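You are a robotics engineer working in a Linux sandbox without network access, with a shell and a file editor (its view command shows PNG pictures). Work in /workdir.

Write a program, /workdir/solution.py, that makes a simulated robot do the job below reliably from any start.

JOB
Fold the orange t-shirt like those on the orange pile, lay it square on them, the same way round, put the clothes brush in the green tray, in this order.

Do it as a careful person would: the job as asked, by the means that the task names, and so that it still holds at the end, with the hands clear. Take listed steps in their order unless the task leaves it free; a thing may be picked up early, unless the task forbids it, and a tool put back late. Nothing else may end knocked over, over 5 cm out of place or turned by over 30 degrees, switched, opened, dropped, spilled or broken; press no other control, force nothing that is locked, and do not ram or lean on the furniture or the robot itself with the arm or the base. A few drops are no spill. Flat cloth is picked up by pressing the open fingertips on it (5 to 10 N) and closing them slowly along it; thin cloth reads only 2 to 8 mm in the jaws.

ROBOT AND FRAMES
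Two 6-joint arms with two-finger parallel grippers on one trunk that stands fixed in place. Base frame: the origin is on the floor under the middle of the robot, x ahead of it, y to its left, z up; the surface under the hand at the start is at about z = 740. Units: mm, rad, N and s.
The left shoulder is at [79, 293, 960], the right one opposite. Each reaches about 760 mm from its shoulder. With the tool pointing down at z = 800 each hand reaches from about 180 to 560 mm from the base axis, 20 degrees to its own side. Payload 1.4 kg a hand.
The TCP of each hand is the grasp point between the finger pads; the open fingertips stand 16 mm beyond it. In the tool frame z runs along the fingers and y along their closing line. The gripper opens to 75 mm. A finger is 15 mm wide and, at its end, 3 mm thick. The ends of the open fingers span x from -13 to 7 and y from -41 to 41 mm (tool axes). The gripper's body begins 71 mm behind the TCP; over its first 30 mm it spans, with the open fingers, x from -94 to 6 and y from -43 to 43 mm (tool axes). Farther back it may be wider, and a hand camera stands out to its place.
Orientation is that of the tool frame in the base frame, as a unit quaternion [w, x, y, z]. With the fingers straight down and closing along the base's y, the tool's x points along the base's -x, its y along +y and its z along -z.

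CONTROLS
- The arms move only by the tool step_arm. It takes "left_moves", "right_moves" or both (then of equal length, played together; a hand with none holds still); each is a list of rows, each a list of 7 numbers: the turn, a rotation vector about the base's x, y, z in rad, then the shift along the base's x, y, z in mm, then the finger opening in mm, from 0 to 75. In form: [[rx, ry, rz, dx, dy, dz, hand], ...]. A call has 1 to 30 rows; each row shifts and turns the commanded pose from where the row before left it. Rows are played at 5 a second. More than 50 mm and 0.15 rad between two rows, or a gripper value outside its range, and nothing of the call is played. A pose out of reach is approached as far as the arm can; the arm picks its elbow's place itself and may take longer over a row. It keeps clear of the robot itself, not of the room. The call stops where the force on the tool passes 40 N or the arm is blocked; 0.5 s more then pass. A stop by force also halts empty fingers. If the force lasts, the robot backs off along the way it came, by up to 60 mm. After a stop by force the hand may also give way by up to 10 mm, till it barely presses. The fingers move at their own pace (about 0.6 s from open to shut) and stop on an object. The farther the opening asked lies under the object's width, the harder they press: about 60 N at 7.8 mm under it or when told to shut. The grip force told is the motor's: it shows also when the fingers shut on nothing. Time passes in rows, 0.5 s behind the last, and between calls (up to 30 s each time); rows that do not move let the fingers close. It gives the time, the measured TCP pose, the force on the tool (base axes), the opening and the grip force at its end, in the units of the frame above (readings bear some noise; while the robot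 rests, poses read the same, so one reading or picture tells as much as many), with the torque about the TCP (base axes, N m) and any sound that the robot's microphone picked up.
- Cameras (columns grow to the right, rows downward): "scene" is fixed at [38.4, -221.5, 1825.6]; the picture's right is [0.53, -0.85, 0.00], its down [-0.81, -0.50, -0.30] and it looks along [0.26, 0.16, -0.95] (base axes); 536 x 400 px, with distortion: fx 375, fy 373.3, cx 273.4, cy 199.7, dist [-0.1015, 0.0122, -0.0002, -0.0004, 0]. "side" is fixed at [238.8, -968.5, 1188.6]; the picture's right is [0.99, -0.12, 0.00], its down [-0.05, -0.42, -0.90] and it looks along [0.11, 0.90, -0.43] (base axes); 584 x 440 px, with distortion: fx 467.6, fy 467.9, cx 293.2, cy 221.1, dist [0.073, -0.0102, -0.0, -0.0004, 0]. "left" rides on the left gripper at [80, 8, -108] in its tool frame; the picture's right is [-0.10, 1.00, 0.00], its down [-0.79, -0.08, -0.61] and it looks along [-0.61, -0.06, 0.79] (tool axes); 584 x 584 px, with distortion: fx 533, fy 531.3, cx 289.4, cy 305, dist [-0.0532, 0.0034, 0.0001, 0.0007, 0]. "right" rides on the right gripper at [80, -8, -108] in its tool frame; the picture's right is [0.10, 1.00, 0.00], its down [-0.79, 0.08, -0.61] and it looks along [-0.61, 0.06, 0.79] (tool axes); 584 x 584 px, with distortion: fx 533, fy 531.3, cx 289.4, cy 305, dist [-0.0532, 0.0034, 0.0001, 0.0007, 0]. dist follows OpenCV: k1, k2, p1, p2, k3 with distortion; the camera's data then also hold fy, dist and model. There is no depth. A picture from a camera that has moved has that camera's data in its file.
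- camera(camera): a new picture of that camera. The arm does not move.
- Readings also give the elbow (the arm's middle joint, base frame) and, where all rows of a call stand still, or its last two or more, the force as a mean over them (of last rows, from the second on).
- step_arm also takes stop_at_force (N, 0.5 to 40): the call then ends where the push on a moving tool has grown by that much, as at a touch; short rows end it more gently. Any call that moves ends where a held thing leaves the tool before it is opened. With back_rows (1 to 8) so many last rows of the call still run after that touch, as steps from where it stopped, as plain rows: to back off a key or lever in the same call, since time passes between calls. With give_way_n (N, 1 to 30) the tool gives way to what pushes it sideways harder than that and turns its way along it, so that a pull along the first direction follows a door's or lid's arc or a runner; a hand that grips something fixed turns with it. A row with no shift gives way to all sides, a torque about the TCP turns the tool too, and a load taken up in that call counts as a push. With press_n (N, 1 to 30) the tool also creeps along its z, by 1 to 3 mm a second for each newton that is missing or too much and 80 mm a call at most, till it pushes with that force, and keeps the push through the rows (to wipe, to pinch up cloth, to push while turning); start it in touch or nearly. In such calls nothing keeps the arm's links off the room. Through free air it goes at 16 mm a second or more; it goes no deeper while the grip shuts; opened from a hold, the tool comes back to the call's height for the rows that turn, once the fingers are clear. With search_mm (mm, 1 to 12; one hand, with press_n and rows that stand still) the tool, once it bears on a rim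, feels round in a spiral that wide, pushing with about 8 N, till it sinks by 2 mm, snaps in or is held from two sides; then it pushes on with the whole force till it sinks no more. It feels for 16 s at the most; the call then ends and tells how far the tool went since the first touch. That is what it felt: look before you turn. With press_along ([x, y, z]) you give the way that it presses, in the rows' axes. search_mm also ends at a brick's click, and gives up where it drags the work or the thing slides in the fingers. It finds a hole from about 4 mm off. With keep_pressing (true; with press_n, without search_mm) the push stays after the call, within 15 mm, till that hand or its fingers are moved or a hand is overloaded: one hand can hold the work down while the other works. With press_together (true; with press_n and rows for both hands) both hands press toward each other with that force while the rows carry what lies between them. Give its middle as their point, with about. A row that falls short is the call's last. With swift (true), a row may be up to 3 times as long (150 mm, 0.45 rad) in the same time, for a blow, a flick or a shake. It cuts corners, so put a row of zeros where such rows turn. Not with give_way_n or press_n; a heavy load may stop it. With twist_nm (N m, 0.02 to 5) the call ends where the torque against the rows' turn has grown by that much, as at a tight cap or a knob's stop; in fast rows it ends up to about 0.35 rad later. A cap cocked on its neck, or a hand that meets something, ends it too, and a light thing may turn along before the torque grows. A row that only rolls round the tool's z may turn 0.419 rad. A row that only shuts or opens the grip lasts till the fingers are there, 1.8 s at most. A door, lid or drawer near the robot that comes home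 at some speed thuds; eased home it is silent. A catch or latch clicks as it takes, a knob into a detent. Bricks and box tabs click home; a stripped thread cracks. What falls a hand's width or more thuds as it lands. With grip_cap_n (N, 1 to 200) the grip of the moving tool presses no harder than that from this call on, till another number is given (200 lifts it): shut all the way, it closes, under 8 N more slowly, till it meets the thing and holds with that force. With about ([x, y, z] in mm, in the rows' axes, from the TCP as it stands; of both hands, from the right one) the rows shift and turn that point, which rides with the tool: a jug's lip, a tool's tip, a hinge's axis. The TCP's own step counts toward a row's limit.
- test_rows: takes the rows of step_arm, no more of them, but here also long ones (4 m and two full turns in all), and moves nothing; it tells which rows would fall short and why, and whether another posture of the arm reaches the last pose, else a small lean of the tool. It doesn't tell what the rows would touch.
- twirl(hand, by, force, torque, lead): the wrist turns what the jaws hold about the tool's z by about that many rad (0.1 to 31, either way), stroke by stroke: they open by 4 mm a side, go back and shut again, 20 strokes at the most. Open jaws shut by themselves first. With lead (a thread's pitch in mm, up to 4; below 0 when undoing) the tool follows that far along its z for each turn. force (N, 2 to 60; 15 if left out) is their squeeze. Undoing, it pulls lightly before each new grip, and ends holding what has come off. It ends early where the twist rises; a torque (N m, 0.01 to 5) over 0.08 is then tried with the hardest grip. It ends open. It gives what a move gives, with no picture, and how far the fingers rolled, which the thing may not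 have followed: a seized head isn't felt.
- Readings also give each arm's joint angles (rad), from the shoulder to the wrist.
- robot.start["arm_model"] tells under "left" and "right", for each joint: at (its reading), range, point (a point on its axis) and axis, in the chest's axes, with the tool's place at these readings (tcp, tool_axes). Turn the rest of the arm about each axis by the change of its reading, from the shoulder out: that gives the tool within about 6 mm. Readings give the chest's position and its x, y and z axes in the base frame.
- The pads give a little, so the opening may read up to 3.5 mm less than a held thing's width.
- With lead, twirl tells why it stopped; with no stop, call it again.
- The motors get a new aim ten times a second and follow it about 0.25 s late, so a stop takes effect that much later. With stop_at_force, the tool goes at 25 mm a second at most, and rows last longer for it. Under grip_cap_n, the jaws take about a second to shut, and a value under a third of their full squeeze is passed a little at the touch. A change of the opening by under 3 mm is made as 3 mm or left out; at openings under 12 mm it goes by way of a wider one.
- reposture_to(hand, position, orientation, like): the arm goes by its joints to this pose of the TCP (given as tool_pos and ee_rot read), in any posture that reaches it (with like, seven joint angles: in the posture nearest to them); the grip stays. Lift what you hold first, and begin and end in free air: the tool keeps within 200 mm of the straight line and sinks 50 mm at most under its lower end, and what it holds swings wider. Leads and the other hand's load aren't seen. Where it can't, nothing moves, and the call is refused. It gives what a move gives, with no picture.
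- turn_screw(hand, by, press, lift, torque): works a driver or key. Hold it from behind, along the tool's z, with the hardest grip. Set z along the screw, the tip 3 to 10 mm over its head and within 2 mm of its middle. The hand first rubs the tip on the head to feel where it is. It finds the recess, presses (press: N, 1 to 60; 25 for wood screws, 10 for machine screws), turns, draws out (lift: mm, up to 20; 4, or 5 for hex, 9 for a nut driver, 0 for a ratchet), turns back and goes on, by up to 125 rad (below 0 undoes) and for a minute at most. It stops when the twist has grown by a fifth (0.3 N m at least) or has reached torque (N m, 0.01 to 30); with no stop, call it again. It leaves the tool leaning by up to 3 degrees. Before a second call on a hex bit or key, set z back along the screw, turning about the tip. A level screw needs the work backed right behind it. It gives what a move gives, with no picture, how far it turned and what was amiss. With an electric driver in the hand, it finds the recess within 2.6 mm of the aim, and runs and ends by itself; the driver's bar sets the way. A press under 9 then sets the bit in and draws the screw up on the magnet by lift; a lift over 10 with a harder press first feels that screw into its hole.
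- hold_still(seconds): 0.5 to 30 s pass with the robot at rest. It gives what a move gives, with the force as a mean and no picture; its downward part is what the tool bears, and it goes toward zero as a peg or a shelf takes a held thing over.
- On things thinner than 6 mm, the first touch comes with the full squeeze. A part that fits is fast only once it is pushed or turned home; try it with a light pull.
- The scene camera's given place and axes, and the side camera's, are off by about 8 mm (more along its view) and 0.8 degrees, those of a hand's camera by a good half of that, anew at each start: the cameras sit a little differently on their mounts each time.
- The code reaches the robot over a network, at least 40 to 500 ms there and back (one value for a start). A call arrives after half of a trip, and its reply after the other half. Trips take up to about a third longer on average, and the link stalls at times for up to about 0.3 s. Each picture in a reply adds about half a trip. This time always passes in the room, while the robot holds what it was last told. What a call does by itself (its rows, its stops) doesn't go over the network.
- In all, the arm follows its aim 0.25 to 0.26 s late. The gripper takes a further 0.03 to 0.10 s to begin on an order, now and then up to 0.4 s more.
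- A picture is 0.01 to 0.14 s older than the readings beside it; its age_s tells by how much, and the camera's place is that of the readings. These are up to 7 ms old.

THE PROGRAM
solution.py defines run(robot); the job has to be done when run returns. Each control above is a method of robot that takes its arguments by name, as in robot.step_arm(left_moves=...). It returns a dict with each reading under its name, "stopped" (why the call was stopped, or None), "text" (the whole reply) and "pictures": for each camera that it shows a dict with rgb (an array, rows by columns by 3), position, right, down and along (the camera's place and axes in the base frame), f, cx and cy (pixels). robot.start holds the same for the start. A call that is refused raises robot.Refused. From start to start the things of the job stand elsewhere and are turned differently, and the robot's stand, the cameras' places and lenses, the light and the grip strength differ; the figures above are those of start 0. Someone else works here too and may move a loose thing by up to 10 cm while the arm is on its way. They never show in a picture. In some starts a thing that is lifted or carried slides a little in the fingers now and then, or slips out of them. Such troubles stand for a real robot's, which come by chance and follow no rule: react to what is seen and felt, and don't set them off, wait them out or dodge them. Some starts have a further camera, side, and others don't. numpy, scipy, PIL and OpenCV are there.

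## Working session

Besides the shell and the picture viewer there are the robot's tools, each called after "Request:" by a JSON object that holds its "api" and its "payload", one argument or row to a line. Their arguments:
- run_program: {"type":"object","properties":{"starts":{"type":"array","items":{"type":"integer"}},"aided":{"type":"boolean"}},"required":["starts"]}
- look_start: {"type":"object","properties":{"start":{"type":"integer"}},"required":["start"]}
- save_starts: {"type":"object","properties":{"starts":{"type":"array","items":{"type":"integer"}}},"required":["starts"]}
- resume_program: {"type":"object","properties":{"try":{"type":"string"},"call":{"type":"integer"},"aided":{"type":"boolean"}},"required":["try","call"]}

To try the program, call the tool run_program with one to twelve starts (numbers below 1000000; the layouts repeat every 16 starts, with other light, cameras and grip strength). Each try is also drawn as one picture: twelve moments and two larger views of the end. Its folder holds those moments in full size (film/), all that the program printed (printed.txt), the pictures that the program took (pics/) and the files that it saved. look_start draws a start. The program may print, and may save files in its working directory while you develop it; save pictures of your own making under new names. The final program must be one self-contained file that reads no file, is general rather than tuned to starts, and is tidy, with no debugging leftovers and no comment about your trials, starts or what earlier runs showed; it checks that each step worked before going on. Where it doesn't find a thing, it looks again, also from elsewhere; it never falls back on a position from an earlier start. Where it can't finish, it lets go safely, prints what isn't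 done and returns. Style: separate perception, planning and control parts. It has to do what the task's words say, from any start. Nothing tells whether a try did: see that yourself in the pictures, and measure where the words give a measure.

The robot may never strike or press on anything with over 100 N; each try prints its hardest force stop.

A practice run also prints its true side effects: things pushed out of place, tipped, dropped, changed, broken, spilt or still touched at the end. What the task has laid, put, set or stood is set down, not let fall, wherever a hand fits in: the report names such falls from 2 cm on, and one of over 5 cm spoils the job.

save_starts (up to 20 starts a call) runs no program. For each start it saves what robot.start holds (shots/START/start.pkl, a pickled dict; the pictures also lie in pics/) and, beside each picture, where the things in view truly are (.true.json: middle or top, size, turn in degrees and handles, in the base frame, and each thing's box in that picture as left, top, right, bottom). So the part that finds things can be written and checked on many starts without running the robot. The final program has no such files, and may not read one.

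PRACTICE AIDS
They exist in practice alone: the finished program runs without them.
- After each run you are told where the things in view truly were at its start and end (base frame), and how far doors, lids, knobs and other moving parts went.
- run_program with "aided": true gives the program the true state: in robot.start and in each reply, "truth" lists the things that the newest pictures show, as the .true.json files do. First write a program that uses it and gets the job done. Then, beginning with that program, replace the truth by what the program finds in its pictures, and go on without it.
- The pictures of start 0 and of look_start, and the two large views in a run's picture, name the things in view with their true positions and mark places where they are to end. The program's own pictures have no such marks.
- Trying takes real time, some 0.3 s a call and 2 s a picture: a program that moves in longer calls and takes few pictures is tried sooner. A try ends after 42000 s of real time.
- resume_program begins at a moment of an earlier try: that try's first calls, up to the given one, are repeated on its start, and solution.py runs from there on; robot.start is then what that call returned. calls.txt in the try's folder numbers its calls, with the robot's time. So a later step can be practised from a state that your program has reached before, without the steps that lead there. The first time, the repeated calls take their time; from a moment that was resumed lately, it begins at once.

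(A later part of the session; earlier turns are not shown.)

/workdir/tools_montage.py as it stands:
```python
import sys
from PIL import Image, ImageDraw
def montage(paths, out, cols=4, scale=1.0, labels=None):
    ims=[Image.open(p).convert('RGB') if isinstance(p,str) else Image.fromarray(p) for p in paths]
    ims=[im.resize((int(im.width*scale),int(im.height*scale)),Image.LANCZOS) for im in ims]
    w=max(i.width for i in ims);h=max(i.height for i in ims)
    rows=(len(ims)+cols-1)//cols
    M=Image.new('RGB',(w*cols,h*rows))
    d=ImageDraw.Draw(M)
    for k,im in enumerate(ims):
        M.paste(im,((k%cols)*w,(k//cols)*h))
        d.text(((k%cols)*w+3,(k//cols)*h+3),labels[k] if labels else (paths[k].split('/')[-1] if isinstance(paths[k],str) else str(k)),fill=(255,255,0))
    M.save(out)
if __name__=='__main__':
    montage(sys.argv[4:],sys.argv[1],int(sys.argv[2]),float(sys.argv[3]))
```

```bash
cd /workdir && cat src/4_job.py exp/dbg.py mk2.py
```

```text
# ---------------------------------------------------------------------------- the job

TWO_LAYERS = 2.3        # least width of a pinch that holds front and back of the shirt
FOUR_LAYERS = 4.0
BRUSH_TOP = TABLE + 28.0
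TRAY_FLOOR = TABLE + 4.0
TRAY_RIM = TABLE + 14.0


class Job:
    def __init__(self, robot):
        self.rig = Rig(robot)
        self.arms = self.rig.arms
        self.scene = robot.start["pictures"]["scene"]
        self.middle_shift = np.zeros(3)     # corrections of the scene camera's place,
        self.pile_shift = np.zeros(3)       # as found at the shirt and at the pile
        self.flat = self.pile = None

    # ---- looking

    def views(self, patches, shift):
        """Views of some patches: by the scene camera with the arms out of its way, then by the hands."""
        for park in plan_parks(self.arms, np.array(self.scene["position"]), patches):
            if self.rig.off(park) > 20:
                self.rig.travel(park)
            self.scene = self.rig.picture("scene")
            yield View(self.scene, shift)
        for outward in (-45, -15, 15):
            self.rig.travel({side: rest_pose(self.arms, side, outward).shifted(UP * 100) for side in SIDES})
            for side in SIDES:
                yield self.rig.hand_view(side)

    def find(self, name, finder, patches, shift):
        for view in self.views(patches, shift):
            found = finder(view)
            if found is not None:
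                return found
        raise Trouble(f"the {name} is not to be seen")

    def disturbed(self, patch, colour):
        """Whether something of a colour near a patch has left its place since the last look."""
        return has_moved(View(self.scene), View(self.rig.picture("scene")), around(patch, 130), colour)

    def touch_print(self, side, spot, yaw, shift):
        """Rest the open fingers on a print; gives the touched spot and the scene camera's correction there."""
        pose = self.arms[side].fit(Pose(spot, yaw, rad(5)), (0.3, 0.5, 3.0))
        self.rig.travel({side: pose.shifted(UP * 14)}, {side: OPEN})
        self.rig.press([side], 5)
        close, spot = self.rig.hand_view(side, find_mount=True), self.rig.pose(side).tip
        self.rig.rise([side])
        error = scene_error(View(self.scene, shift), close, spot, CLOTH if spot[2] < TABLE + 20 else spot[2] - 3)
        return spot, shift if error is None else shift + error

    def find_garment(self, guess, align=square_up):
        def finder(view):
            points = garment_points(view, guess, self.pile)
            return None if points is None else align(points, guess)

        return self.find("shirt", finder, [around(guess, 40), self.pile], self.middle_shift)

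    def survey(self):
        """Find the shirt and the pile; a touch tells the pile's height and the scene camera's error."""
        found = [FIRST_LOOK]
        for _ in range(2):
            found = self.find("shirt with its pile", find_garments, found, self.middle_shift)
        flat, pile = found
        pile = find_pile(View(self.scene), replace(pile, z=TABLE + 40)) or pile
        spot, self.pile_shift = self.touch_print("right", find_print(View(self.scene), pile), pile.heading, np.zeros(3))
        self.middle_shift = self.pile_shift
        self.flat = flat.shifted(self.middle_shift)
        self.pile = replace(pile, z=spot[2] - 3).shifted(self.pile_shift)

    def match_hands(self, shirt):
        """Let both hands touch the shirt's print, and bring their readings and the scene camera together."""
        spot = find_print(View(self.scene, self.middle_shift), shirt)
        shifts = {}
        for side, wish in fold_pinches(shirt, 0.0).items():
            _, shifts[side] = self.touch_print(side, spot, wish.yaw, self.middle_shift)
            self.rig.travel({side: rest_pose(self.arms, side)})
        shift = sum(shifts.values()) / 2
        self.rig.bias = {side: shift - shifts[side] for side in SIDES}
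        self.pile_shift = self.pile_shift + self.rig.bias["right"]
        shirt, self.middle_shift = shirt.shifted(shift - self.middle_shift), shift
        return shirt

    # ---- the shirt

    def approach(self, garment, stage_for, openings, align=square_up):
        """Bring the hands over a garment, anew if it is moved meanwhile; gives where it lies."""
        for _ in range(3):
            self.rig.travel(shifted(stage_for(garment), UP * 30), openings)
            if not self.disturbed(garment, Plan.orange):
                break
            garment = self.find_garment(garment, align)
        return garment

    def slide(self, garment, goal, holds_on, openings, bulge=0.0):
        """Slide a garment over the table till it lies near enough at goal."""
        for _ in range(3):
            garment = self.approach(garment, lambda it: plan_slide(self.arms, it, goal, holds_on(it))[0], openings)
            self.rig.slide(plan_slide(self.arms, garment, goal, holds_on(garment), bulge), 4)
            garment = self.find_garment(goal)
            if abs(wrap(garment.heading - goal.heading)) < rad(12) and np.linalg.norm(garment.centre - goal.centre) < 45:
                return garment
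            bulge = 0.0
        raise Trouble("the shirt does not slide into place")

    def take(self, garment, stage_for, opening, force, thickness, align=square_up):
        """Pinch all layers of a garment with both hands; gives where it lay and the pinches' poses."""
        def pinches(it):
            return fitted(self.arms, stage_for(it), LEVEL_JAWS)

        garment = self.approach(garment, pinches, dict.fromkeys(SIDES, opening), align)
        stage = empty = pinches(garment)
        for attempt in range(1, 4):
            self.rig.pinch(empty, force + attempt - 1)
            empty = {side: stage[side] for side in SIDES if self.rig.width(side) < thickness}
            if not empty:
                return garment, {side: pose.shifted(UP * (self.rig.pose(side).tip[2] - pose.tip[2]))
                                 for side, pose in stage.items()}
            self.rig.unload(empty)
            self.rig.grip(dict.fromkeys(empty, opening + 7.0 * attempt))
        raise Trouble("the fingers get no hold of the shirt")

    def fold_under(self, shirt, sign, lifts, swing, align):
        """Fold the right (sign -1) or the left side of the shirt under; gives where the shirt then is expected."""
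        line = partial(fold_pinches, across=sign * FOLD_LINE * self.flat.width)
        shirt, pinches = self.take(shirt, line, 45, 9, TWO_LAYERS, align)
        lift, lay = plan_side_fold(self.arms, pinches, sign * shirt.across, lifts, swing)
        self.rig.unload(SIDES)
        self.rig.move(lift, 30.0, 2)
        self.rig.move(lay, 16.0)
        self.rig.grip(dict.fromkeys(SIDES, 30.0))
        self.rig.rise(SIDES)
        return shirt.moved(across=sign * FOLD_OVERRUN)

    def fold_sides(self, shirt):
        """Fold the near and the far side under; gives the strip."""
        shirt = self.find_garment(self.fold_under(shirt, -1, FOLD_LIFT[0], FOLD_SWING[0], square_up), align_to_side)
        return self.find_garment(self.fold_under(shirt, 1, FOLD_LIFT[1], FOLD_SWING[1], align_to_side))

    def lay_on_pile(self, strip):
        """Lift the strip by its middle line and lay it on the pile."""
        self.pile = self.find("pile", partial(find_pile, guess=self.pile), [around(strip, 40), self.pile], self.pile_shift)
        strip, _ = self.take(strip, lambda it: middle_hold(replace(it, z=CLOTH + 5), HOLD_SPAN), 55, 10, FOUR_LAYERS)
        self.rig.unload(SIDES)
        lift, carry, lay, leave = plan_half_fold(self.arms, strip, self.pile, HOLD_SPAN - HOLD_SLACK)
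        self.rig.move(lift, 25.0)
        self.rig.move(carry, 22.0, 3)
        self.rig.move(lay, 14.0)
        self.rig.grip(dict.fromkeys(SIDES, 30.0))
        self.rig.move(leave, 20.0)

    def stack_shirt(self):
        self.survey()
        shirt = self.slide(self.flat, crosswise_place(self.arms, self.flat), shirt_holds, dict.fromkeys(SIDES, 0.0), 10.0)
        strip = self.fold_sides(self.match_hands(shirt))
        goal = lengthwise_place(self.arms, strip, self.pile, self.flat.corners()[:, 0].min())
        self.lay_on_pile(self.slide(strip, goal, strip_holds, {"left": OPEN, "right": 0.0}))

    # ---- the brush

    def find_brush(self, region, shift):
        return self.find("brush", partial(find_brush, region=replace(WORKSPACE, z=BRUSH_TOP)), [region], shift)

    def take_brush(self, side, brush, place):
        """Take the brush across its middle; gives the pose that sets it down at place, or None."""
        for _ in range(3):
            pick, drop = plan_transfer(self.arms[side], replace(brush, z=TABLE), place)[1]
            self.rig.travel({side: pick.shifted(UP * 60 - 25 * direction(pick.yaw))}, {side: OPEN})
            seen = find_brush(self.rig.hand_view(side), around(brush, 130))
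            if seen is None and self.disturbed(brush, Plan.wooden):
                return None
            brush, before = seen or brush, brush
            if np.linalg.norm(brush.centre - before.centre) < 25:
                break
        pick, drop = plan_transfer(self.arms[side], replace(brush, z=TABLE), place)[1]
        self.rig.move([{side: pick.shifted(UP * 35)}])
        if not self.rig.follow([{side: pick}], 8.0, stop_at_force=18):
            self.rig.grip({side: 0.0}, 4, grip_cap_n=35)
        if 20 < self.rig.width(side) < 55:
            return drop
        self.rig.grip({side: OPEN})
        self.rig.rise([side])
        return None

    def carry_brush(self, side, brush, place):
        """Take the brush, carry it to place and set it down; it is looked for anew after a slip."""
        drop = self.take_brush(side, brush, place)
        if drop is None:
            return
        held = self.rig.width(side)
        self.rig.follow(plan_route(self.arms, self.rig.stage([side]), {side: drop.shifted(UP * 40)}), 30.0)
        if self.rig.width(side) > held / 2:
            self.rig.follow([{side: drop.shifted(UP * 5)}], 8.0, stop_at_force=18)
            self.rig.press([side], 3)
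            self.rig.grip({side: held + 14})
        self.rig.rise([side])

    def stow_brush(self):
        near_edge = self.flat.corners()[:, 0].min()
        relay = Patch(max(near_edge + 70, 330), max(0.0, self.pile.y + 220), 0.0, 120.0, 40.0, TABLE)
        expected = Patch(self.flat.x - 100, self.flat.y + 330, 0.0, 300.0, 250.0)
        for _ in range(8):
            brush = self.find_brush(expected, self.middle_shift)
            if brush.y > relay.y + 60:
                self.carry_brush("left", brush, relay)
                expected = relay
                continue
            tray = self.find("tray", partial(find_tray, region=replace(WORKSPACE, z=TRAY_RIM)),
                             [expected, self.pile.moved(across=-170)], self.pile_shift)
            if tray.holds(brush.corners(), 6).all():
                return
            self.carry_brush("right", brush, replace(tray, z=TRAY_FLOOR))
            expected = tray
        raise Trouble("the brush does not get into the tray")

    def let_go(self):
        self.rig.grip(dict.fromkeys(SIDES, OPEN))
        self.rig.travel({side: rest_pose(self.arms, side) for side in SIDES})


def run(robot):
    job = Job(robot)
    steps = {"folding the shirt onto the pile": job.stack_shirt, "putting the brush in the tray": job.stow_brush}
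    try:
        for name in list(steps):
            steps[name]()
            del steps[name]
    except (Trouble, robot.Refused) as trouble:
        print(f"Not done: {'; '.join(steps)} ({trouble}).")
        job.let_go()
import os, time, pickle
_run = run
class Spy:
    """Logs calls; hides the truth from the program."""
    def __init__(self, robot):
        self.robot, self.Refused = robot, robot.Refused
        self.start = dict(robot.start)
        self.truth = {t["name"] + ("" if "size" not in t or t.get("centre", [0, 0, 999])[2] > 760 or "folded" not in t["name"] else " low"): t for t in self.start.get("truth", [])}
        self.log = open("log.txt", "a"); self.n = 0; self.cpu = time.process_time()
    def say(self, *a):
        self.log.write(" ".join(map(str, a)) + "\n"); self.log.flush()
    def where(self):
        import sys
        f = sys._getframe(2); out = []
        while f and f.f_code.co_name != "run":
            out.append(f.f_code.co_name); f = f.f_back
        return "<".join(n for n in out if n not in ("play", "follow", "move", "picture", "views", "find", "wrapped"))[:44]
    def step_arm(self, **kw):
        cpu = time.process_time() - self.cpu
        r = self.robot.step_arm(**kw); self.n += 1
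        self.cpu = time.process_time()
        out = f"[{self.n}] {self.where()} t={r['clock']} cpu={cpu:.1f}" + (f" STOP={r['stopped'][:90]}" if r["stopped"] else "")
        for s in SIDES:
            if s + "_moves" in kw:
                w, x, y, z = r[s + "_ee_rot"]; R = Rotation.from_quat([x, y, z, w]).as_matrix()
                e = np.degrees(Rotation.from_matrix(R @ FINGERS_DOWN).as_euler("ZXY"))
                out += f" | {s[0]}{len(kw[s + '_moves'])} {np.round(np.array(r[s + '_tool_pos']) + 16 * R[:, 2]).astype(int)} {np.round([e[0], -e[2], e[1]]).astype(int)} F={np.round(r[s + '_wrist_force']).astype(int)} w={r[s + '_width']}"
        notes = [l for l in r["text"].split("\n") if l.strip() and not l.startswith(("clock", "left_", "right_", "chest", "left joints", "right joints", "stopped in", "truth"))]
        self.say(out + ("\n      NOTE " + " / ".join(notes)[:300] if notes else ""))
        return r
    def camera(self, camera):
        r = self.robot.camera(camera=camera); self.n += 1
        self.say(f"[{self.n}] camera {camera} {self.where()}")
        for t in r.get("truth", []):
            if t["name"] == "orange shop t-shirt" and camera == "scene":
                self.say({k: v for k, v in t.items() if k != "box"})
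            if t["name"] == "clothes brush":
                self.say("   brush", t["centre"], t["yaw"], t["tilt"])
        return r

def _fmt(p):
    if isinstance(p, Patch): return f"({p.x:.0f},{p.y:.0f},{p.z:.0f} {math.degrees(p.heading):.1f}d {p.length:.0f}x{p.width:.0f})"
    if isinstance(p, (tuple, list)): return " ".join(map(_fmt, p))
    if isinstance(p, np.ndarray): return str(np.round(p, 1))
    return str(p) if p is None or isinstance(p, (bool, float)) else ""

def _watch(spy, name):
    f = getattr(Job, name)
    def wrapped(self, *a, **k):
        out = f(self, *a, **k)
        spy.say("   >", name, a[0] if a and isinstance(a[0], str) else "", _fmt(out))
        return out
    setattr(Job, name, wrapped)

def run(robot):
    spy = Spy(robot)
    sid = IDS.get(tuple(int(round(x * 10)) for x in robot.start["pictures"]["scene"]["position"]), -1) if "pictures" in robot.start and "scene" in robot.start["pictures"] else -1
    for name in ("find", "touch_print", "disturbed"):
        _watch(spy, name)
    lay = Job.lay_on_pile
    def inspect(self, strip):
        move = self.rig.move
        def hang(stages, speed=40.0, *a, **k):
            if speed == 14.0:
                spy.camera("scene")
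                if "side" in robot.start["pictures"]: spy.camera("side")
            move(stages, speed, *a, **k)
        self.rig.move = hang
        lay(self, strip)
        self.rig.move = move
        p = self.pile
        self.rig.travel({"left": rest_pose(self.arms, "left"), "right": self.arms["right"].fit(Pose(p.at(-85, -8, 215), p.heading, rad(-15)))}, {"right": OPEN})
        spy.camera("right")
    Job.lay_on_pile = inspect
    if "vary" in globals():
        vary(sid, spy)
    try:
        (globals().get("main") or _run)(spy)
    except Exception:
        import traceback
        print(traceback.format_exc()[-900:])
    if any(k == "side" for k in robot.start.get("pictures", {})):
        spy.camera("side")
import sys,glob,pickle
src='\n\n'.join(open(f).read() for f in sorted(glob.glob('src/*.py')))
if sys.argv[1:]:
    ids={tuple(int(round(x*10)) for x in pickle.load(open(d+'/start.pkl','rb'))['pictures']['scene']['position']):int(d[6:]) for d in glob.glob('shots/*')}
    src+="\n\nIDS="+repr(ids)+"\n"+'\n'.join(open(f).read() for f in sys.argv[1:])
compile(src,'solution.py','exec')
open('solution.py','w').write(src)
```

```bash
cd /workdir && cat an.py v3.py view.py tmp/t_plan.py tmp/pt.py tmp/lay.py tmp/ed.py
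```

```text
"""an.py RUN: per start: calibration, errors of what was found (found - true), pinches, the end in the pile's frame"""
import sys,re,ast,numpy as np
from view import dirs
sys.path.insert(0,'tmp'); from lay import layout
def I(a): return ','.join(f'{x:.0f}' for x in np.ravel(a))
for d in dirs(sys.argv[1]):
    n=int(d.split('start')[-1])
    if sys.argv[2:] and str(n) not in sys.argv[2].split(','): continue
    pl=layout(n%16)['folded orange t-shirt']; pc=np.array(pl['centre'][:2]); th=np.radians(pl['yaw']+90); F=np.array([[np.cos(th),np.sin(th)],[-np.sin(th),np.cos(th)]])
    out=[f'== {n}']; t=None; lines=open(d+'/log.txt').read().split('\n')
    for i,l in enumerate(lines):
        if l.startswith('{'): t=ast.literal_eval(l)
        m=re.match(r'   > touch_print (\w)\w+ (.*)',l)
        if m: v=re.findall(r'-?[\d.]+',m[2]); out.append(f'cal{m[1]} z{float(v[2]):.0f} {I(list(map(float,v[3:5])))}')
        m=re.match(r'   > find (shirt|pile) \((.*?)\)',l)
        if m:
            x,y,z,h,a,b=map(float,re.findall(r'-?[\d.]+',m[2]))
            if m[1]=='pile': out.append(f'| pile e={I(F@([x,y]-pc))} {h-np.degrees(th):.0f}d {a:.0f}x{b:.0f} z{z:.0f}')
            elif t:
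                u=np.array([np.cos(np.radians(h)),np.sin(np.radians(h))]); G=np.array([u,[-u[1],u[0]]]); c=(np.array(t['own_corners']+[t['neck']])[:,:2]-[x,y])@G.T
                out.append(f'\n   {h:.0f}d {a:.0f}x{b:.0f} hem {I(c[:2])} cuff {I(c[2:4])} neck {I(c[4])} z{t["top_z"]:.0f} o{t["lies_open"]}')
            else: out.append(f'| {h:.0f}d {a:.0f}x{b:.0f}')
        if re.match(r'\[\d+\] pinch',l) and not re.match(r'\[\d+\] pinch',lines[i+1]) and not lines[i+1].startswith('      NOTE'):
            out.append('P '+'/'.join(re.findall(r'w=([\d.]+)',l))+' z'+'/'.join(z for z in re.findall(r'\| [lr]\d+ \[ *-?\d+ +-?\d+ +(\d+)\]',l)))
        if re.match(r'\[\d+\] camera scene hang',l) and lines[i+1].startswith('{'):
            h=ast.literal_eval(lines[i+1]); tips=np.array([list(map(float,x.split())) for x in re.findall(r'\| [lr]\d+ \[([-\d ]+)\]',next(x for x in lines[i::-1] if ' t=' in x))])
            m=tips.mean(0); c=np.array(h['own_corners']+[h['neck']])-m; out.append(f'\n   hang at {I(F@(m[:2]-pc))} d={I(F@(tips[0]-tips[1])[:2])} hem {I(c[:2,:2]@F.T)} z{I(c[:2,2])} cuff {I(c[2:4,:2]@F[1])} neck {I(F@c[4,:2])} z{c[4,2]:.0f}')
        if 'STOP' in l: out.append('STOP('+re.search(r'\] (\w+)',l)[1]+')')
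        if 'NOTE' in l: out.append('NOTE('+l[11:50]+')')
        if 'disturbed  True' in l: out.append('MOVED')
    if t:
        out.append(f'\n   END c {I(F@(np.array(t["centre"][:2])-pc))} neck {I(F@(np.array(t["neck"][:2])-pc))} hem {I((np.array(t["own_corners"])[:2,:2]-pc)@F.T)} zh {I(np.array(t["own_corners"])[:,2])} top {t["top_z"]:.0f} o{t["lies_open"]}'+(f' corners {" ".join(I(x) for x in (np.array(t["corners"])[:,:2]-pc)@F.T)}' if 'corners' in t else ''))
    print(' '.join(out))
"""v3.py RUN [ONLY]: one row per start: every find_garment picture top-down, then the pile at the end (scene, side)"""
import sys,glob,re,os,ast,numpy as np,cv2
from view import load,proj,top,dirs,pictures
from tools_montage import montage
sys.path.insert(0,'tmp'); from lay import layout
S=int(os.environ.get('S',200)); N=int(os.environ.get('N',4)); K=int(os.environ.get('K',1))
def crop(f,c,half,size):
    p=load(f); uv=proj(p,np.array(c,float)); d=(np.array(c)-p['position'])@p['along']; r=half*p['f']/d
    M=np.array([[size/2/r,0,size/2-uv[0]*size/2/r],[0,size/2/r,size/2-uv[1]*size/2/r]])
    return cv2.warpAffine(p['rgb'],M,(size,size),flags=cv2.INTER_CUBIC)
ims=[];lab=[]; black=np.zeros((S,S,3),np.uint8)
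for d in dirs(sys.argv[1]):
    n=int(d.split('start')[-1])
    if sys.argv[2:] and str(n) not in sys.argv[2].split(','): continue
    L=layout(n%16); pl=L['folded orange t-shirt']; pc=np.array(pl['centre']); sc=np.array(L['orange shop t-shirt']['centre'])
    P=pictures(d)
    ks=[(k,f) for k,c,w,f in P if c=='scene' and w.startswith('find_garment')]
    ks=ks[-N:] if os.environ.get('LAST') else ks[:N]
    for k,f in ks:
        ims.append(top(f,(sc[0]+280,sc[0]-260),(sc[1]+260,sc[1]-280),540/S)[:S,:S]); lab.append(f'{n} {k}')
    for _ in range(N-len(ks)): ims.append(black); lab.append('')
    for cam in ('right','side'):
        k=[f for k,c,w,f in P if c==cam and (w=='' or w.startswith('inspect'))]
        if not k: ims.append(black); lab.append(''); continue
        f=k[-1]
        ims.append(crop(f,pc+[0,0,15],150,S) if cam=='side' else top(f,(pc[0]+160,pc[0]-160),(pc[1]+160,pc[1]-160),320/S,z=795)[:S,:S]); lab.append(f'{n}')
montage(ims,'tmp/a.png',(N+2)*K,1,lab)
"""view.py RUN [idx=-1] [cols] : top-down rectified scene pictures of every start of a run"""
import sys,glob,json,numpy as np,cv2
from PIL import Image
from tools_montage import montage
def load(f):
    p=json.load(open(f[:-4]+'.json')); p={k:(np.array(v) if isinstance(v,list) else v) for k,v in p.items()}
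    p['rgb']=np.array(Image.open(f).convert('RGB')); return p
def proj(p,P):
    d=P-p['position']; x=d@p['right']/(d@p['along']); y=d@p['down']/(d@p['along'])
    k1,k2,p1,p2,k3=p['dist']; r2=x*x+y*y; s=1+k1*r2+k2*r2*r2+k3*r2**3
    return np.stack([p['f']*(x*s+2*p1*x*y+p2*(r2+2*x*x))+p['cx'],p['fy']*(y*s+p1*(r2+2*y*y)+2*p2*x*y)+p['cy']],-1)
def top(f,xr=(720,200),yr=(300,-480),step=2.0,z=745):
    p=load(f)
    X,Y=np.meshgrid(np.arange(xr[0],xr[1],-step),np.arange(yr[0],yr[1],-step),indexing='ij')
    uv=proj(p,np.stack([X,Y,X*0+z],-1)).astype(np.float32)
    im=cv2.remap(p['rgb'],uv[...,0],uv[...,1],cv2.INTER_CUBIC)
    for x in range(0,1000,100):
        for y in range(-700,700,100):
            r,c=int((xr[0]-x)/step),int((yr[0]-y)/step)
            if 0<=r<im.shape[0] and 0<=c<im.shape[1]: cv2.circle(im,(c,r),2 if (y==0 and x==500) else 1,(0,0,255),-1)
    return im
def dirs(run): return sorted(glob.glob(f'runs/{int(run):03d}_*'),key=lambda d:int(''.join(c for c in d.split('start')[-1].split('_')[0] if c.isdigit())))
if __name__=='__main__':
    idx=[int(i) for i in (sys.argv[2] if len(sys.argv)>2 else '-1').split(',')]
    ims=[];lab=[]
    for d in dirs(sys.argv[1]):
        fs=sorted(glob.glob(d+'/pics/*scene.png'))
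        for i in idx:
            if -len(fs)<=i<len(fs): ims.append(top(fs[i]));lab.append(d[9:]+' '+fs[i].split('/')[-1][:3])
    montage(ims,'tmp/a.png',int(sys.argv[3]) if len(sys.argv)>3 else 4,1,lab)
def pictures(d):
    """(call, camera, where, file) for every picture that the program took"""
    import re
    calls=re.findall(r'^\[(\d+)\] camera (\w+) (.*)$',open(d+'/log.txt').read(),re.M)
    fs=[f for f in sorted(glob.glob(d+'/pics/*.png')) if '/000_' not in f]
    return [(int(k),c,w,f) for (k,c,w),f in zip(calls,fs[len(fs)-len(calls):] if len(fs)>len(calls) else fs)]
from pt import *
sys.path.insert(0,'exp')
import base
np.set_printoptions(suppress=True,precision=0,linewidth=200)
def truth_patches(i):
    L=layout(i); t=L['orange shop t-shirt']; c=np.array(t['own_corners']); n=np.array(t['neck']); hem=(c[0]+c[1])/2
    h=np.arctan2(*(n-hem)[[1,0]]); m=hem+S.direction(h)*190.5
    shirt=S.Patch(m[0],m[1],h,381,296)
    p=L['folded orange t-shirt']; pile=S.Patch(*p['centre'][:2],np.radians(p['yaw']+90),199,180,781)
    b=L['clothes brush']; brush=S.Patch(*b['centre'][:2],np.radians(b['yaw']+90),120,38,740)
    b=L['green tray']; tray=S.Patch(*b['centre'][:2],np.radians(b['yaw']+90),170,84,744)
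    return shirt,pile,brush,tray
def worst(arms,stages):
    m=1e9
    for st in S.in_steps(stages,40):
        o=None
        for s,p in st.items():
            m=min(m,arms[s].margins(p,o).min()); o=p
    return round(m)
def att(st): return ' '.join(str(np.degrees(p.attitude).round().astype(int)) for p in st.values())
if __name__=='__main__':
  for i in map(int,sys.argv[1:]):
    st=pickle.load(open(f'shots/{i}/start.pkl','rb'))
    arms={s:S.Arm(st['arm_model'][s],np.array(st['chest position'])) for s in S.SIDES}
    shirt,pile,brush,tray=truth_patches(i)
    t0=time.time()
    cw=S.crosswise_place(arms,shirt)
    sl=S.plan_slide(arms,shirt,cw,S.shirt_holds(shirt),10)
    print(i,fmt(shirt),'cw',fmt(cw),'slide',worst(arms,sl),att(sl[0]),att(sl[-1]))
    b=S.FOLD_LINE*shirt.width; cur=cw
    for k,sg in enumerate((-1,1)):
        pin=S.fitted(arms,S.fold_pinches(cur,sg*b),S.LEVEL_JAWS)
        lift,lay=S.plan_side_fold(arms,pin,sg*cur.across,S.FOLD_LIFT[k],S.FOLD_SWING[k])
        print('   fold',att(pin),'top',att(lift[-1]),'end',att(lay[-1]),worst(arms,lift+lay))
        cur=cur.moved(across=sg*S.FOLD_OVERRUN)
    strip=S.replace(cur,width=150)
    lw=S.lengthwise_place(arms,strip,pile,shirt.x-shirt.length/2)
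    sl=S.plan_slide(arms,strip,lw,S.strip_holds(strip))
    hold=S.fitted(arms,S.middle_hold(lw,S.HOLD_SPAN),S.LEVEL_JAWS)
    print('   lw',fmt(lw),worst(arms,sl),att(sl[0]),att(sl[-1]),'hold',att(hold))
    lift,carry,lay,leave=S.plan_half_fold(arms,lw,pile,42)
    print('   half',[worst(arms,x) for x in (lift,carry,lay,leave)],'beyond',round(pile.local((lay[0]['left'].tip+lay[0]['right'].tip)/2)[0]),att(lift[-1]),att(lay[0]),att(lay[-1]),'cpu',round(time.time()-t0,1))
import sys,glob,pickle,numpy as np,time
sys.path.insert(0,'.');sys.path.insert(0,'tmp')
from lay import layout
from view import load,dirs
import types
S=types.ModuleType('S'); sys.modules['S']=S
exec(compile('\n'.join(open(f).read() for f in sorted(glob.glob('src/*.py'))),'src','exec'),S.__dict__)
def fmt(p): return 'None' if p is None else f'({p.x:.0f},{p.y:.0f},{np.degrees(p.heading):.1f}d,{p.length:.0f}x{p.width:.0f})'
def num(d): return int(''.join(c for c in d.split('start')[-1].split('_')[0] if c.isdigit()))
import sys,json; sys.path.insert(0,'exp')
from base import *
K={s:Kin(ARM_MODEL[s],np.array([0,0,960.])) for s in SIDES}
def layout(i):
    ts=json.load(open(f'shots/{i}/pics/000_scene.true.json'))['things'] if False else None
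    import glob
    out={}
    for f in glob.glob(f'shots/{i}/pics/*.true.json'):
        for t in json.load(open(f))['things']:
            k=t['name']
            if 'centre' not in t: t['centre']=t['top']
            if k=='folded orange t-shirt' and t['centre'][2]<760: k+=' low'
            out[k]=t
    return out
if __name__=='__main__':
    for k,v in layout(0).items(): print(k,v)
    for i in range(16):
        L=layout(i); p=L['folded orange t-shirt']; q=L.get('folded orange t-shirt low'); c=np.array(p['centre']); th=rad(p['yaw']+90)
        d=np.array([math.cos(th),math.sin(th),0]); v=np.cross(UP,d)
        tip=c+d*100+v*78; tip[2]=781+195
        best=max(((K['left'].margin(tip-16*R[:,2],R),y,l) for y in range(-100,-30,5) for l in range(0,95,5) for R in [tool_axes(rad(y),rad(l))]))
        print(i,np.round(c),round(math.degrees(th)),'low',q and (np.round(q['centre']),round(q['yaw']+90)),'dist',round(np.linalg.norm(tip[:2]-K['left'].base)),np.round(best), 'brush',np.round(L['clothes brush']['centre']),L['clothes brush']['yaw'])
def sub(p,*pairs):
    p='/workdir/'+p
    s=open(p).read()
    for a,b in zip(pairs[::2],pairs[1::2]):
        assert s.count(a)==1,(p,a,s.count(a))
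        s=s.replace(a,b)
    open(p,'w').write(s)
```

```bash
cd /workdir && python3 an.py 016 | cut -c1-260; python3 v3.py 016
```

```text
== 0 calr z776 3,0 
   -94d 383x297 hem -193,156,-189,-137 cuff 106,-224,117,232 neck 185,5 z752 o1.0 call z746 5,-1 calr z742 11,-4 STOP(pinch) P 2.8/3.4 z739/741 
   -93d 383x297 hem -189,151,-184,10 cuff 108,80,119,228 neck 185,-3 z765 o0.69 P 4.8/4.3 z739/741 
   -94d 379x152 hem -191,-14,-182,-34 cuff 111,-54,124,-50 neck 182,19 z769 o0.47 
   -28d 381x159 hem -192,-2,-181,-47 cuff 93,-68,121,-59 neck 182,29 z781 o0.53 | pile e=-10,-2 1d 182x168 z772 P 7.0/6.9 z747/740 
   hang at 140,1 d=-4,87 hem -26,-1,2,-51 z-174,-168 cuff -69,-15 neck 32,2 z-162 STOP(carry_brush) STOP(travel) NOTE(stops so far: 1) NOTE(stops so far: 1) NOTE(stops so far: 1) 
   END c -17,-12 neck 77,4 hem 78,-3,62,-89 zh 789,790,785,787 top 816 o0.3 corners 72,88 -102,74 -109,-76 60,-101
== 1 calr z776 -7,1 
   -93d 385x299 hem -197,152,-195,-148 cuff 101,-228,109,232 neck 184,-0 z748 o1.0 call z747 -4,-6 calr z744 -5,3 P 5.8/4.3 z741/742 
   -93d 385x299 hem -196,150,-196,19 cuff 97,81,110,228 neck 183,-1 z764 o0.7 P 5.2/3.1 z741/742 
   -94d 386x144 hem -200,13,-189,-18 cuff 109,24,113,-58 neck 180,14 z771 o0.46 
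   -22d 385x146 hem -199,24,-192,-14 cuff 109,30,112,-53 neck 182,18 z770 o0.48 | pile e=-5,-10 0d 183x167 z773 P 6.5/6.3 z747/744 
   hang at 137,-6 d=-7,76 hem 7,21,-1,-68 z-214,-180 cuff -13,-78 neck 40,-26 z-164 
   END c -1,-15 neck 85,-14 hem 109,47,92,-79 zh 787,794,786,797 top 814 o0.29 corners 100,80 -84,63 -100,-69 52,-124
== 2 calr z776 -17,12 
   -97d 381x300 hem -195,147,-189,-151 cuff 101,-232,114,226 neck 183,-3 z748 o1.0 call z747 -16,3 calr z746 -19,20 STOP(pinch) P 3.0/3.2 z743/743 
   -96d 381x300 hem -192,149,-190,25 cuff 109,94,114,228 neck 183,-1 z760 o0.69 P 3.2/5.2 z743/743 
   -97d 380x139 hem -194,8,-185,-14 cuff 123,34,120,-59 neck 183,20 z766 o0.46 
   -23d 384x139 hem -194,9,-185,-15 cuff 123,37,120,-56 neck 184,22 z765 o0.47 | pile e=-4,-15 -0d 188x167 z773 P 6.8/6.8 z742/750 
   hang at 148,-16 d=2,69 hem -16,-2,16,-41 z-199,-167 cuff 12,-69 neck 26,-3 z-170 
   END c -13,-14 neck 79,2 hem 91,8,69,-50 zh 783,791,792,794 top 812 o0.26 corners 75,76 -97,59 -111,-72 54,-107
== 3 calr z776 18,13 
   -96d 385x300 hem -180,160,-184,-132 cuff 104,-220,126,235 neck 195,4 z752 o1.0 call z742 28,10 calr z757 18,3 P 4.0/4.0 z736/746 
   -98d 385x300 hem -188,154,-189,28 cuff 114,109,109,235 neck 189,10 z764 o0.68 P 2.3/3.8 z736/748 
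   -101d 380x145 hem -174,-19,-168,-14 cuff 118,-14,138,13 neck 185,35 z775 o0.46 
   -23d 378x144 hem -165,-30,-161,-26 cuff 97,-30,109,-26 neck 184,30 z778 o0.46 | pile e=0,4 2d 189x166 z773 P 1.7/4.2 z742/753 P 2.9 z742 P 4.0 z742 
   hang at 151,10 d=11,92 hem -25,52,-30,-22 z-122,-158 cuff -51,16 neck 25,72 z-144 
   END c -18,10 neck 74,78 hem 30,43,62,-33 zh 782,782,784,788 top 838 o0.29 corners 70,125 -122,56 -85,-55 48,-109
== 4 calr z775 -8,-16 
   -93d 385x295 hem -196,152,-204,-148 cuff 94,-221,111,224 neck 182,-9 z747 o1.0 call z757 -8,-16 calr z742 -3,-9 P 4.3/4.3 z742/741 
   -93d 385x295 hem -192,144,-190,32 cuff 100,93,110,228 neck 184,1 z763 o0.64 P 3.9/3.9 z742/742 
   -93d 376x134 hem -187,-28,-183,-20 cuff 107,-40,126,-23 neck 184,19 z772 o0.45 
   -21d 381x130 hem -185,-36,-183,-27 cuff 100,-53,114,-53 neck 185,42 z775 o0.48 | pile e=-6,-11 -0d 185x165 z772 STOP(pinch) P 5.1/4.3 z754/746 NOTE(left hand out of reach, approached as f) 
   hang at 83,-7 d=-0,79 hem 13,41,-11,-46 z-215,-180 cuff -52,-27 neck 31,-7 z-187 
   END c 98,-9 neck 114,-14 hem 96,34,73,-53 zh 782,817,866,810 top 1009 o0.13 corners 90,71 36,-64 138,-86 166,52
== 5 calr z776 5,6 
   -95d 379x298 hem -189,155,-185,-143 cuff 101,-227,123,229 neck 187,-0 z748 o1.0 call z741 10,4 calr z743 9,4 P 3.9/5.1 z741/741 
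   -96d 379x298 hem -188,152,-186,10 cuff 107,78,119,228 neck 188,-3 z763 o0.69 P 4.3/4.7 z741/741 
   -98d 382x139 hem -191,-9,-172,-5 cuff 114,-43,118,-30 neck 185,20 z774 o0.46 
   -26d 382x141 hem -188,-18,-169,-13 cuff 108,-70,118,-56 neck 187,33 z779 o0.5 | pile e=-3,-5 0d 186x165 z773 P 4.7/6.2 z741/745 
   hang at 147,-2 d=4,87 hem -7,40,-3,-20 z-184,-164 cuff -29,12 neck 23,31 z-156 
   END c 1,-1 neck 92,16 hem 101,32,81,-49 zh 786,794,798,788 top 821 o0.3 corners 67,108 -96,56 -92,-72 62,-109
== 6 calr z773 -15,-12 
   -92d 385x300 hem -188,155,-187,-143 cuff 101,-227,121,231 neck 189,-1 z748 o1.0 call z744 -13,-14 calr z742 -17,-27 P 2.9/3.1 z738/739 
   -93d 385x300 hem -192,155,-201,14 cuff 101,96,115,231 neck 179,1 z760 o0.69 P 3.0/4.4 z738/738 
   -93d 386x144 hem -197,-5,-187,-13 cuff 112,-26,119,-20 neck 180,29 z768 o0.46 
   -23d 385x145 hem -191,-4,-180,-11 cuff 113,-21,121,-18 neck 184,27 z767 o0.47 | pile e=-4,2 1d 184x171 z770 P 6.3/6.0 z743/736 
   hang at 125,4 d=4,101 hem -14,-7,-14,-51 z-169,-163 cuff -28,-24 neck 51,43 z-143 
   END c -9,4 neck 83,53 hem 85,6,65,-64 zh 782,791,806,800 top 824 o0.26 corners -96,70 -90,-67 72,-71 80,102
== 7 calr z776 2,-7 
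   -93d 382x299 hem -199,150,-195,-148 cuff 92,-230,109,228 neck 178,-4 z748 o1.0 call z741 7,6 calr z743 5,-8 P 4.8/4.2 z737/743 
   -96d 382x299 hem -190,147,-188,5 cuff 115,98,113,228 neck 188,2 z760 o0.69 P 4.0/4.8 z737/742 
   -98d 386x136 hem -192,-15,-178,-6 cuff 126,47,121,-51 neck 186,23 z766 o0.46 
   -23d 381x136 hem -185,-24,-172,-15 cuff 125,42,111,-54 neck 181,13 z766 o0.45 | pile e=-1,-3 -0d 186x169 z773 P 7.2/7.6 z747/741 
   hang at 149,-2 d=8,100 hem -30,7,-14,-6 z-158,-150 cuff 13,-59 neck 7,12 z-148 
   END c -17,-9 neck 78,14 hem 71,0,68,-14 zh 795,797,794,790 top 812 o0.26 corners 76,76 -107,64 -102,-79 61,-97
== 8 calr z777 -1,4 
   -96d 386x300 hem -194,152,-193,-146 cuff 105,-229,114,229 neck 186,0 z749 o1.0 call z745 0,-2 calr z743 -2,9 STOP(pinch) P 3.2/3.4 z741/742 
   -95d 386x300 hem -193,153,-191,17 cuff 106,90,116,229 neck 185,0 z764 o0.7 STOP(pinch) P 3.2/4.1 z741/741 
   -96d 386x145 hem -197,15,-183,-17 cuff 125,41,114,-64 neck 186,14 z772 o0.47 
   -25d 386x149 hem -196,13,-181,-21 cuff 127,40,116,-66 neck 187,15 z769 o0.48 | pile e=-2,-12 0d 188x171 z774 NOTE(right hand out of reach, approached as ) NOTE(right hand out of reach, approached as ) NOTE(right hand out of reach, approached as ) NOTE(right
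   END c 68,341 neck 235,290 hem -121,431,-120,394 zh 742,742,743,745 top 769 o0.48 corners -92,481 -139,346 187,206 258,349
== 15 calr z776 7,-8 
   -98d 380x297 hem -200,152,-194,-145 cuff 99,-227,109,230 neck 179,3 z749 o1.0 call z751 10,-14 calr z745 11,4 P 2.9/3.1 z741/742 
   -97d 380x297 hem -192,151,-186,16 cuff 102,100,114,228 neck 186,-1 z760 o0.69 STOP(pinch) P 3.1/3.1 z741/742 
   -98d 379x142 hem -192,-9,-178,-23 cuff 122,28,115,-56 neck 181,28 z765 o0.47 
   -25d 383x143 hem -191,-8,-176,-22 cuff 129,26,118,-57 neck 185,28 z764 o0.48 | pile e=-5,-17 1d 186x168 z773 STOP(pinch) P 4.2/6.7 z748/752 
   hang at 137,-13 d=2,66 hem -6,4,19,-10 z-202,-172 cuff -12,-50 neck 39,2 z-170 NOTE(left hand out of reach, approached as f) NOTE(left hand out of reach, approached as f) NOTE(left hand out of reach, approached as f) NOTE(left hand out of reach, approached 
   END c 155,-19 neck 176,-11 hem 131,-9,157,-24 zh 794,823,855,851 top 1008 o0.11 corners 151,45 110,-34 194,-109 219,28
```

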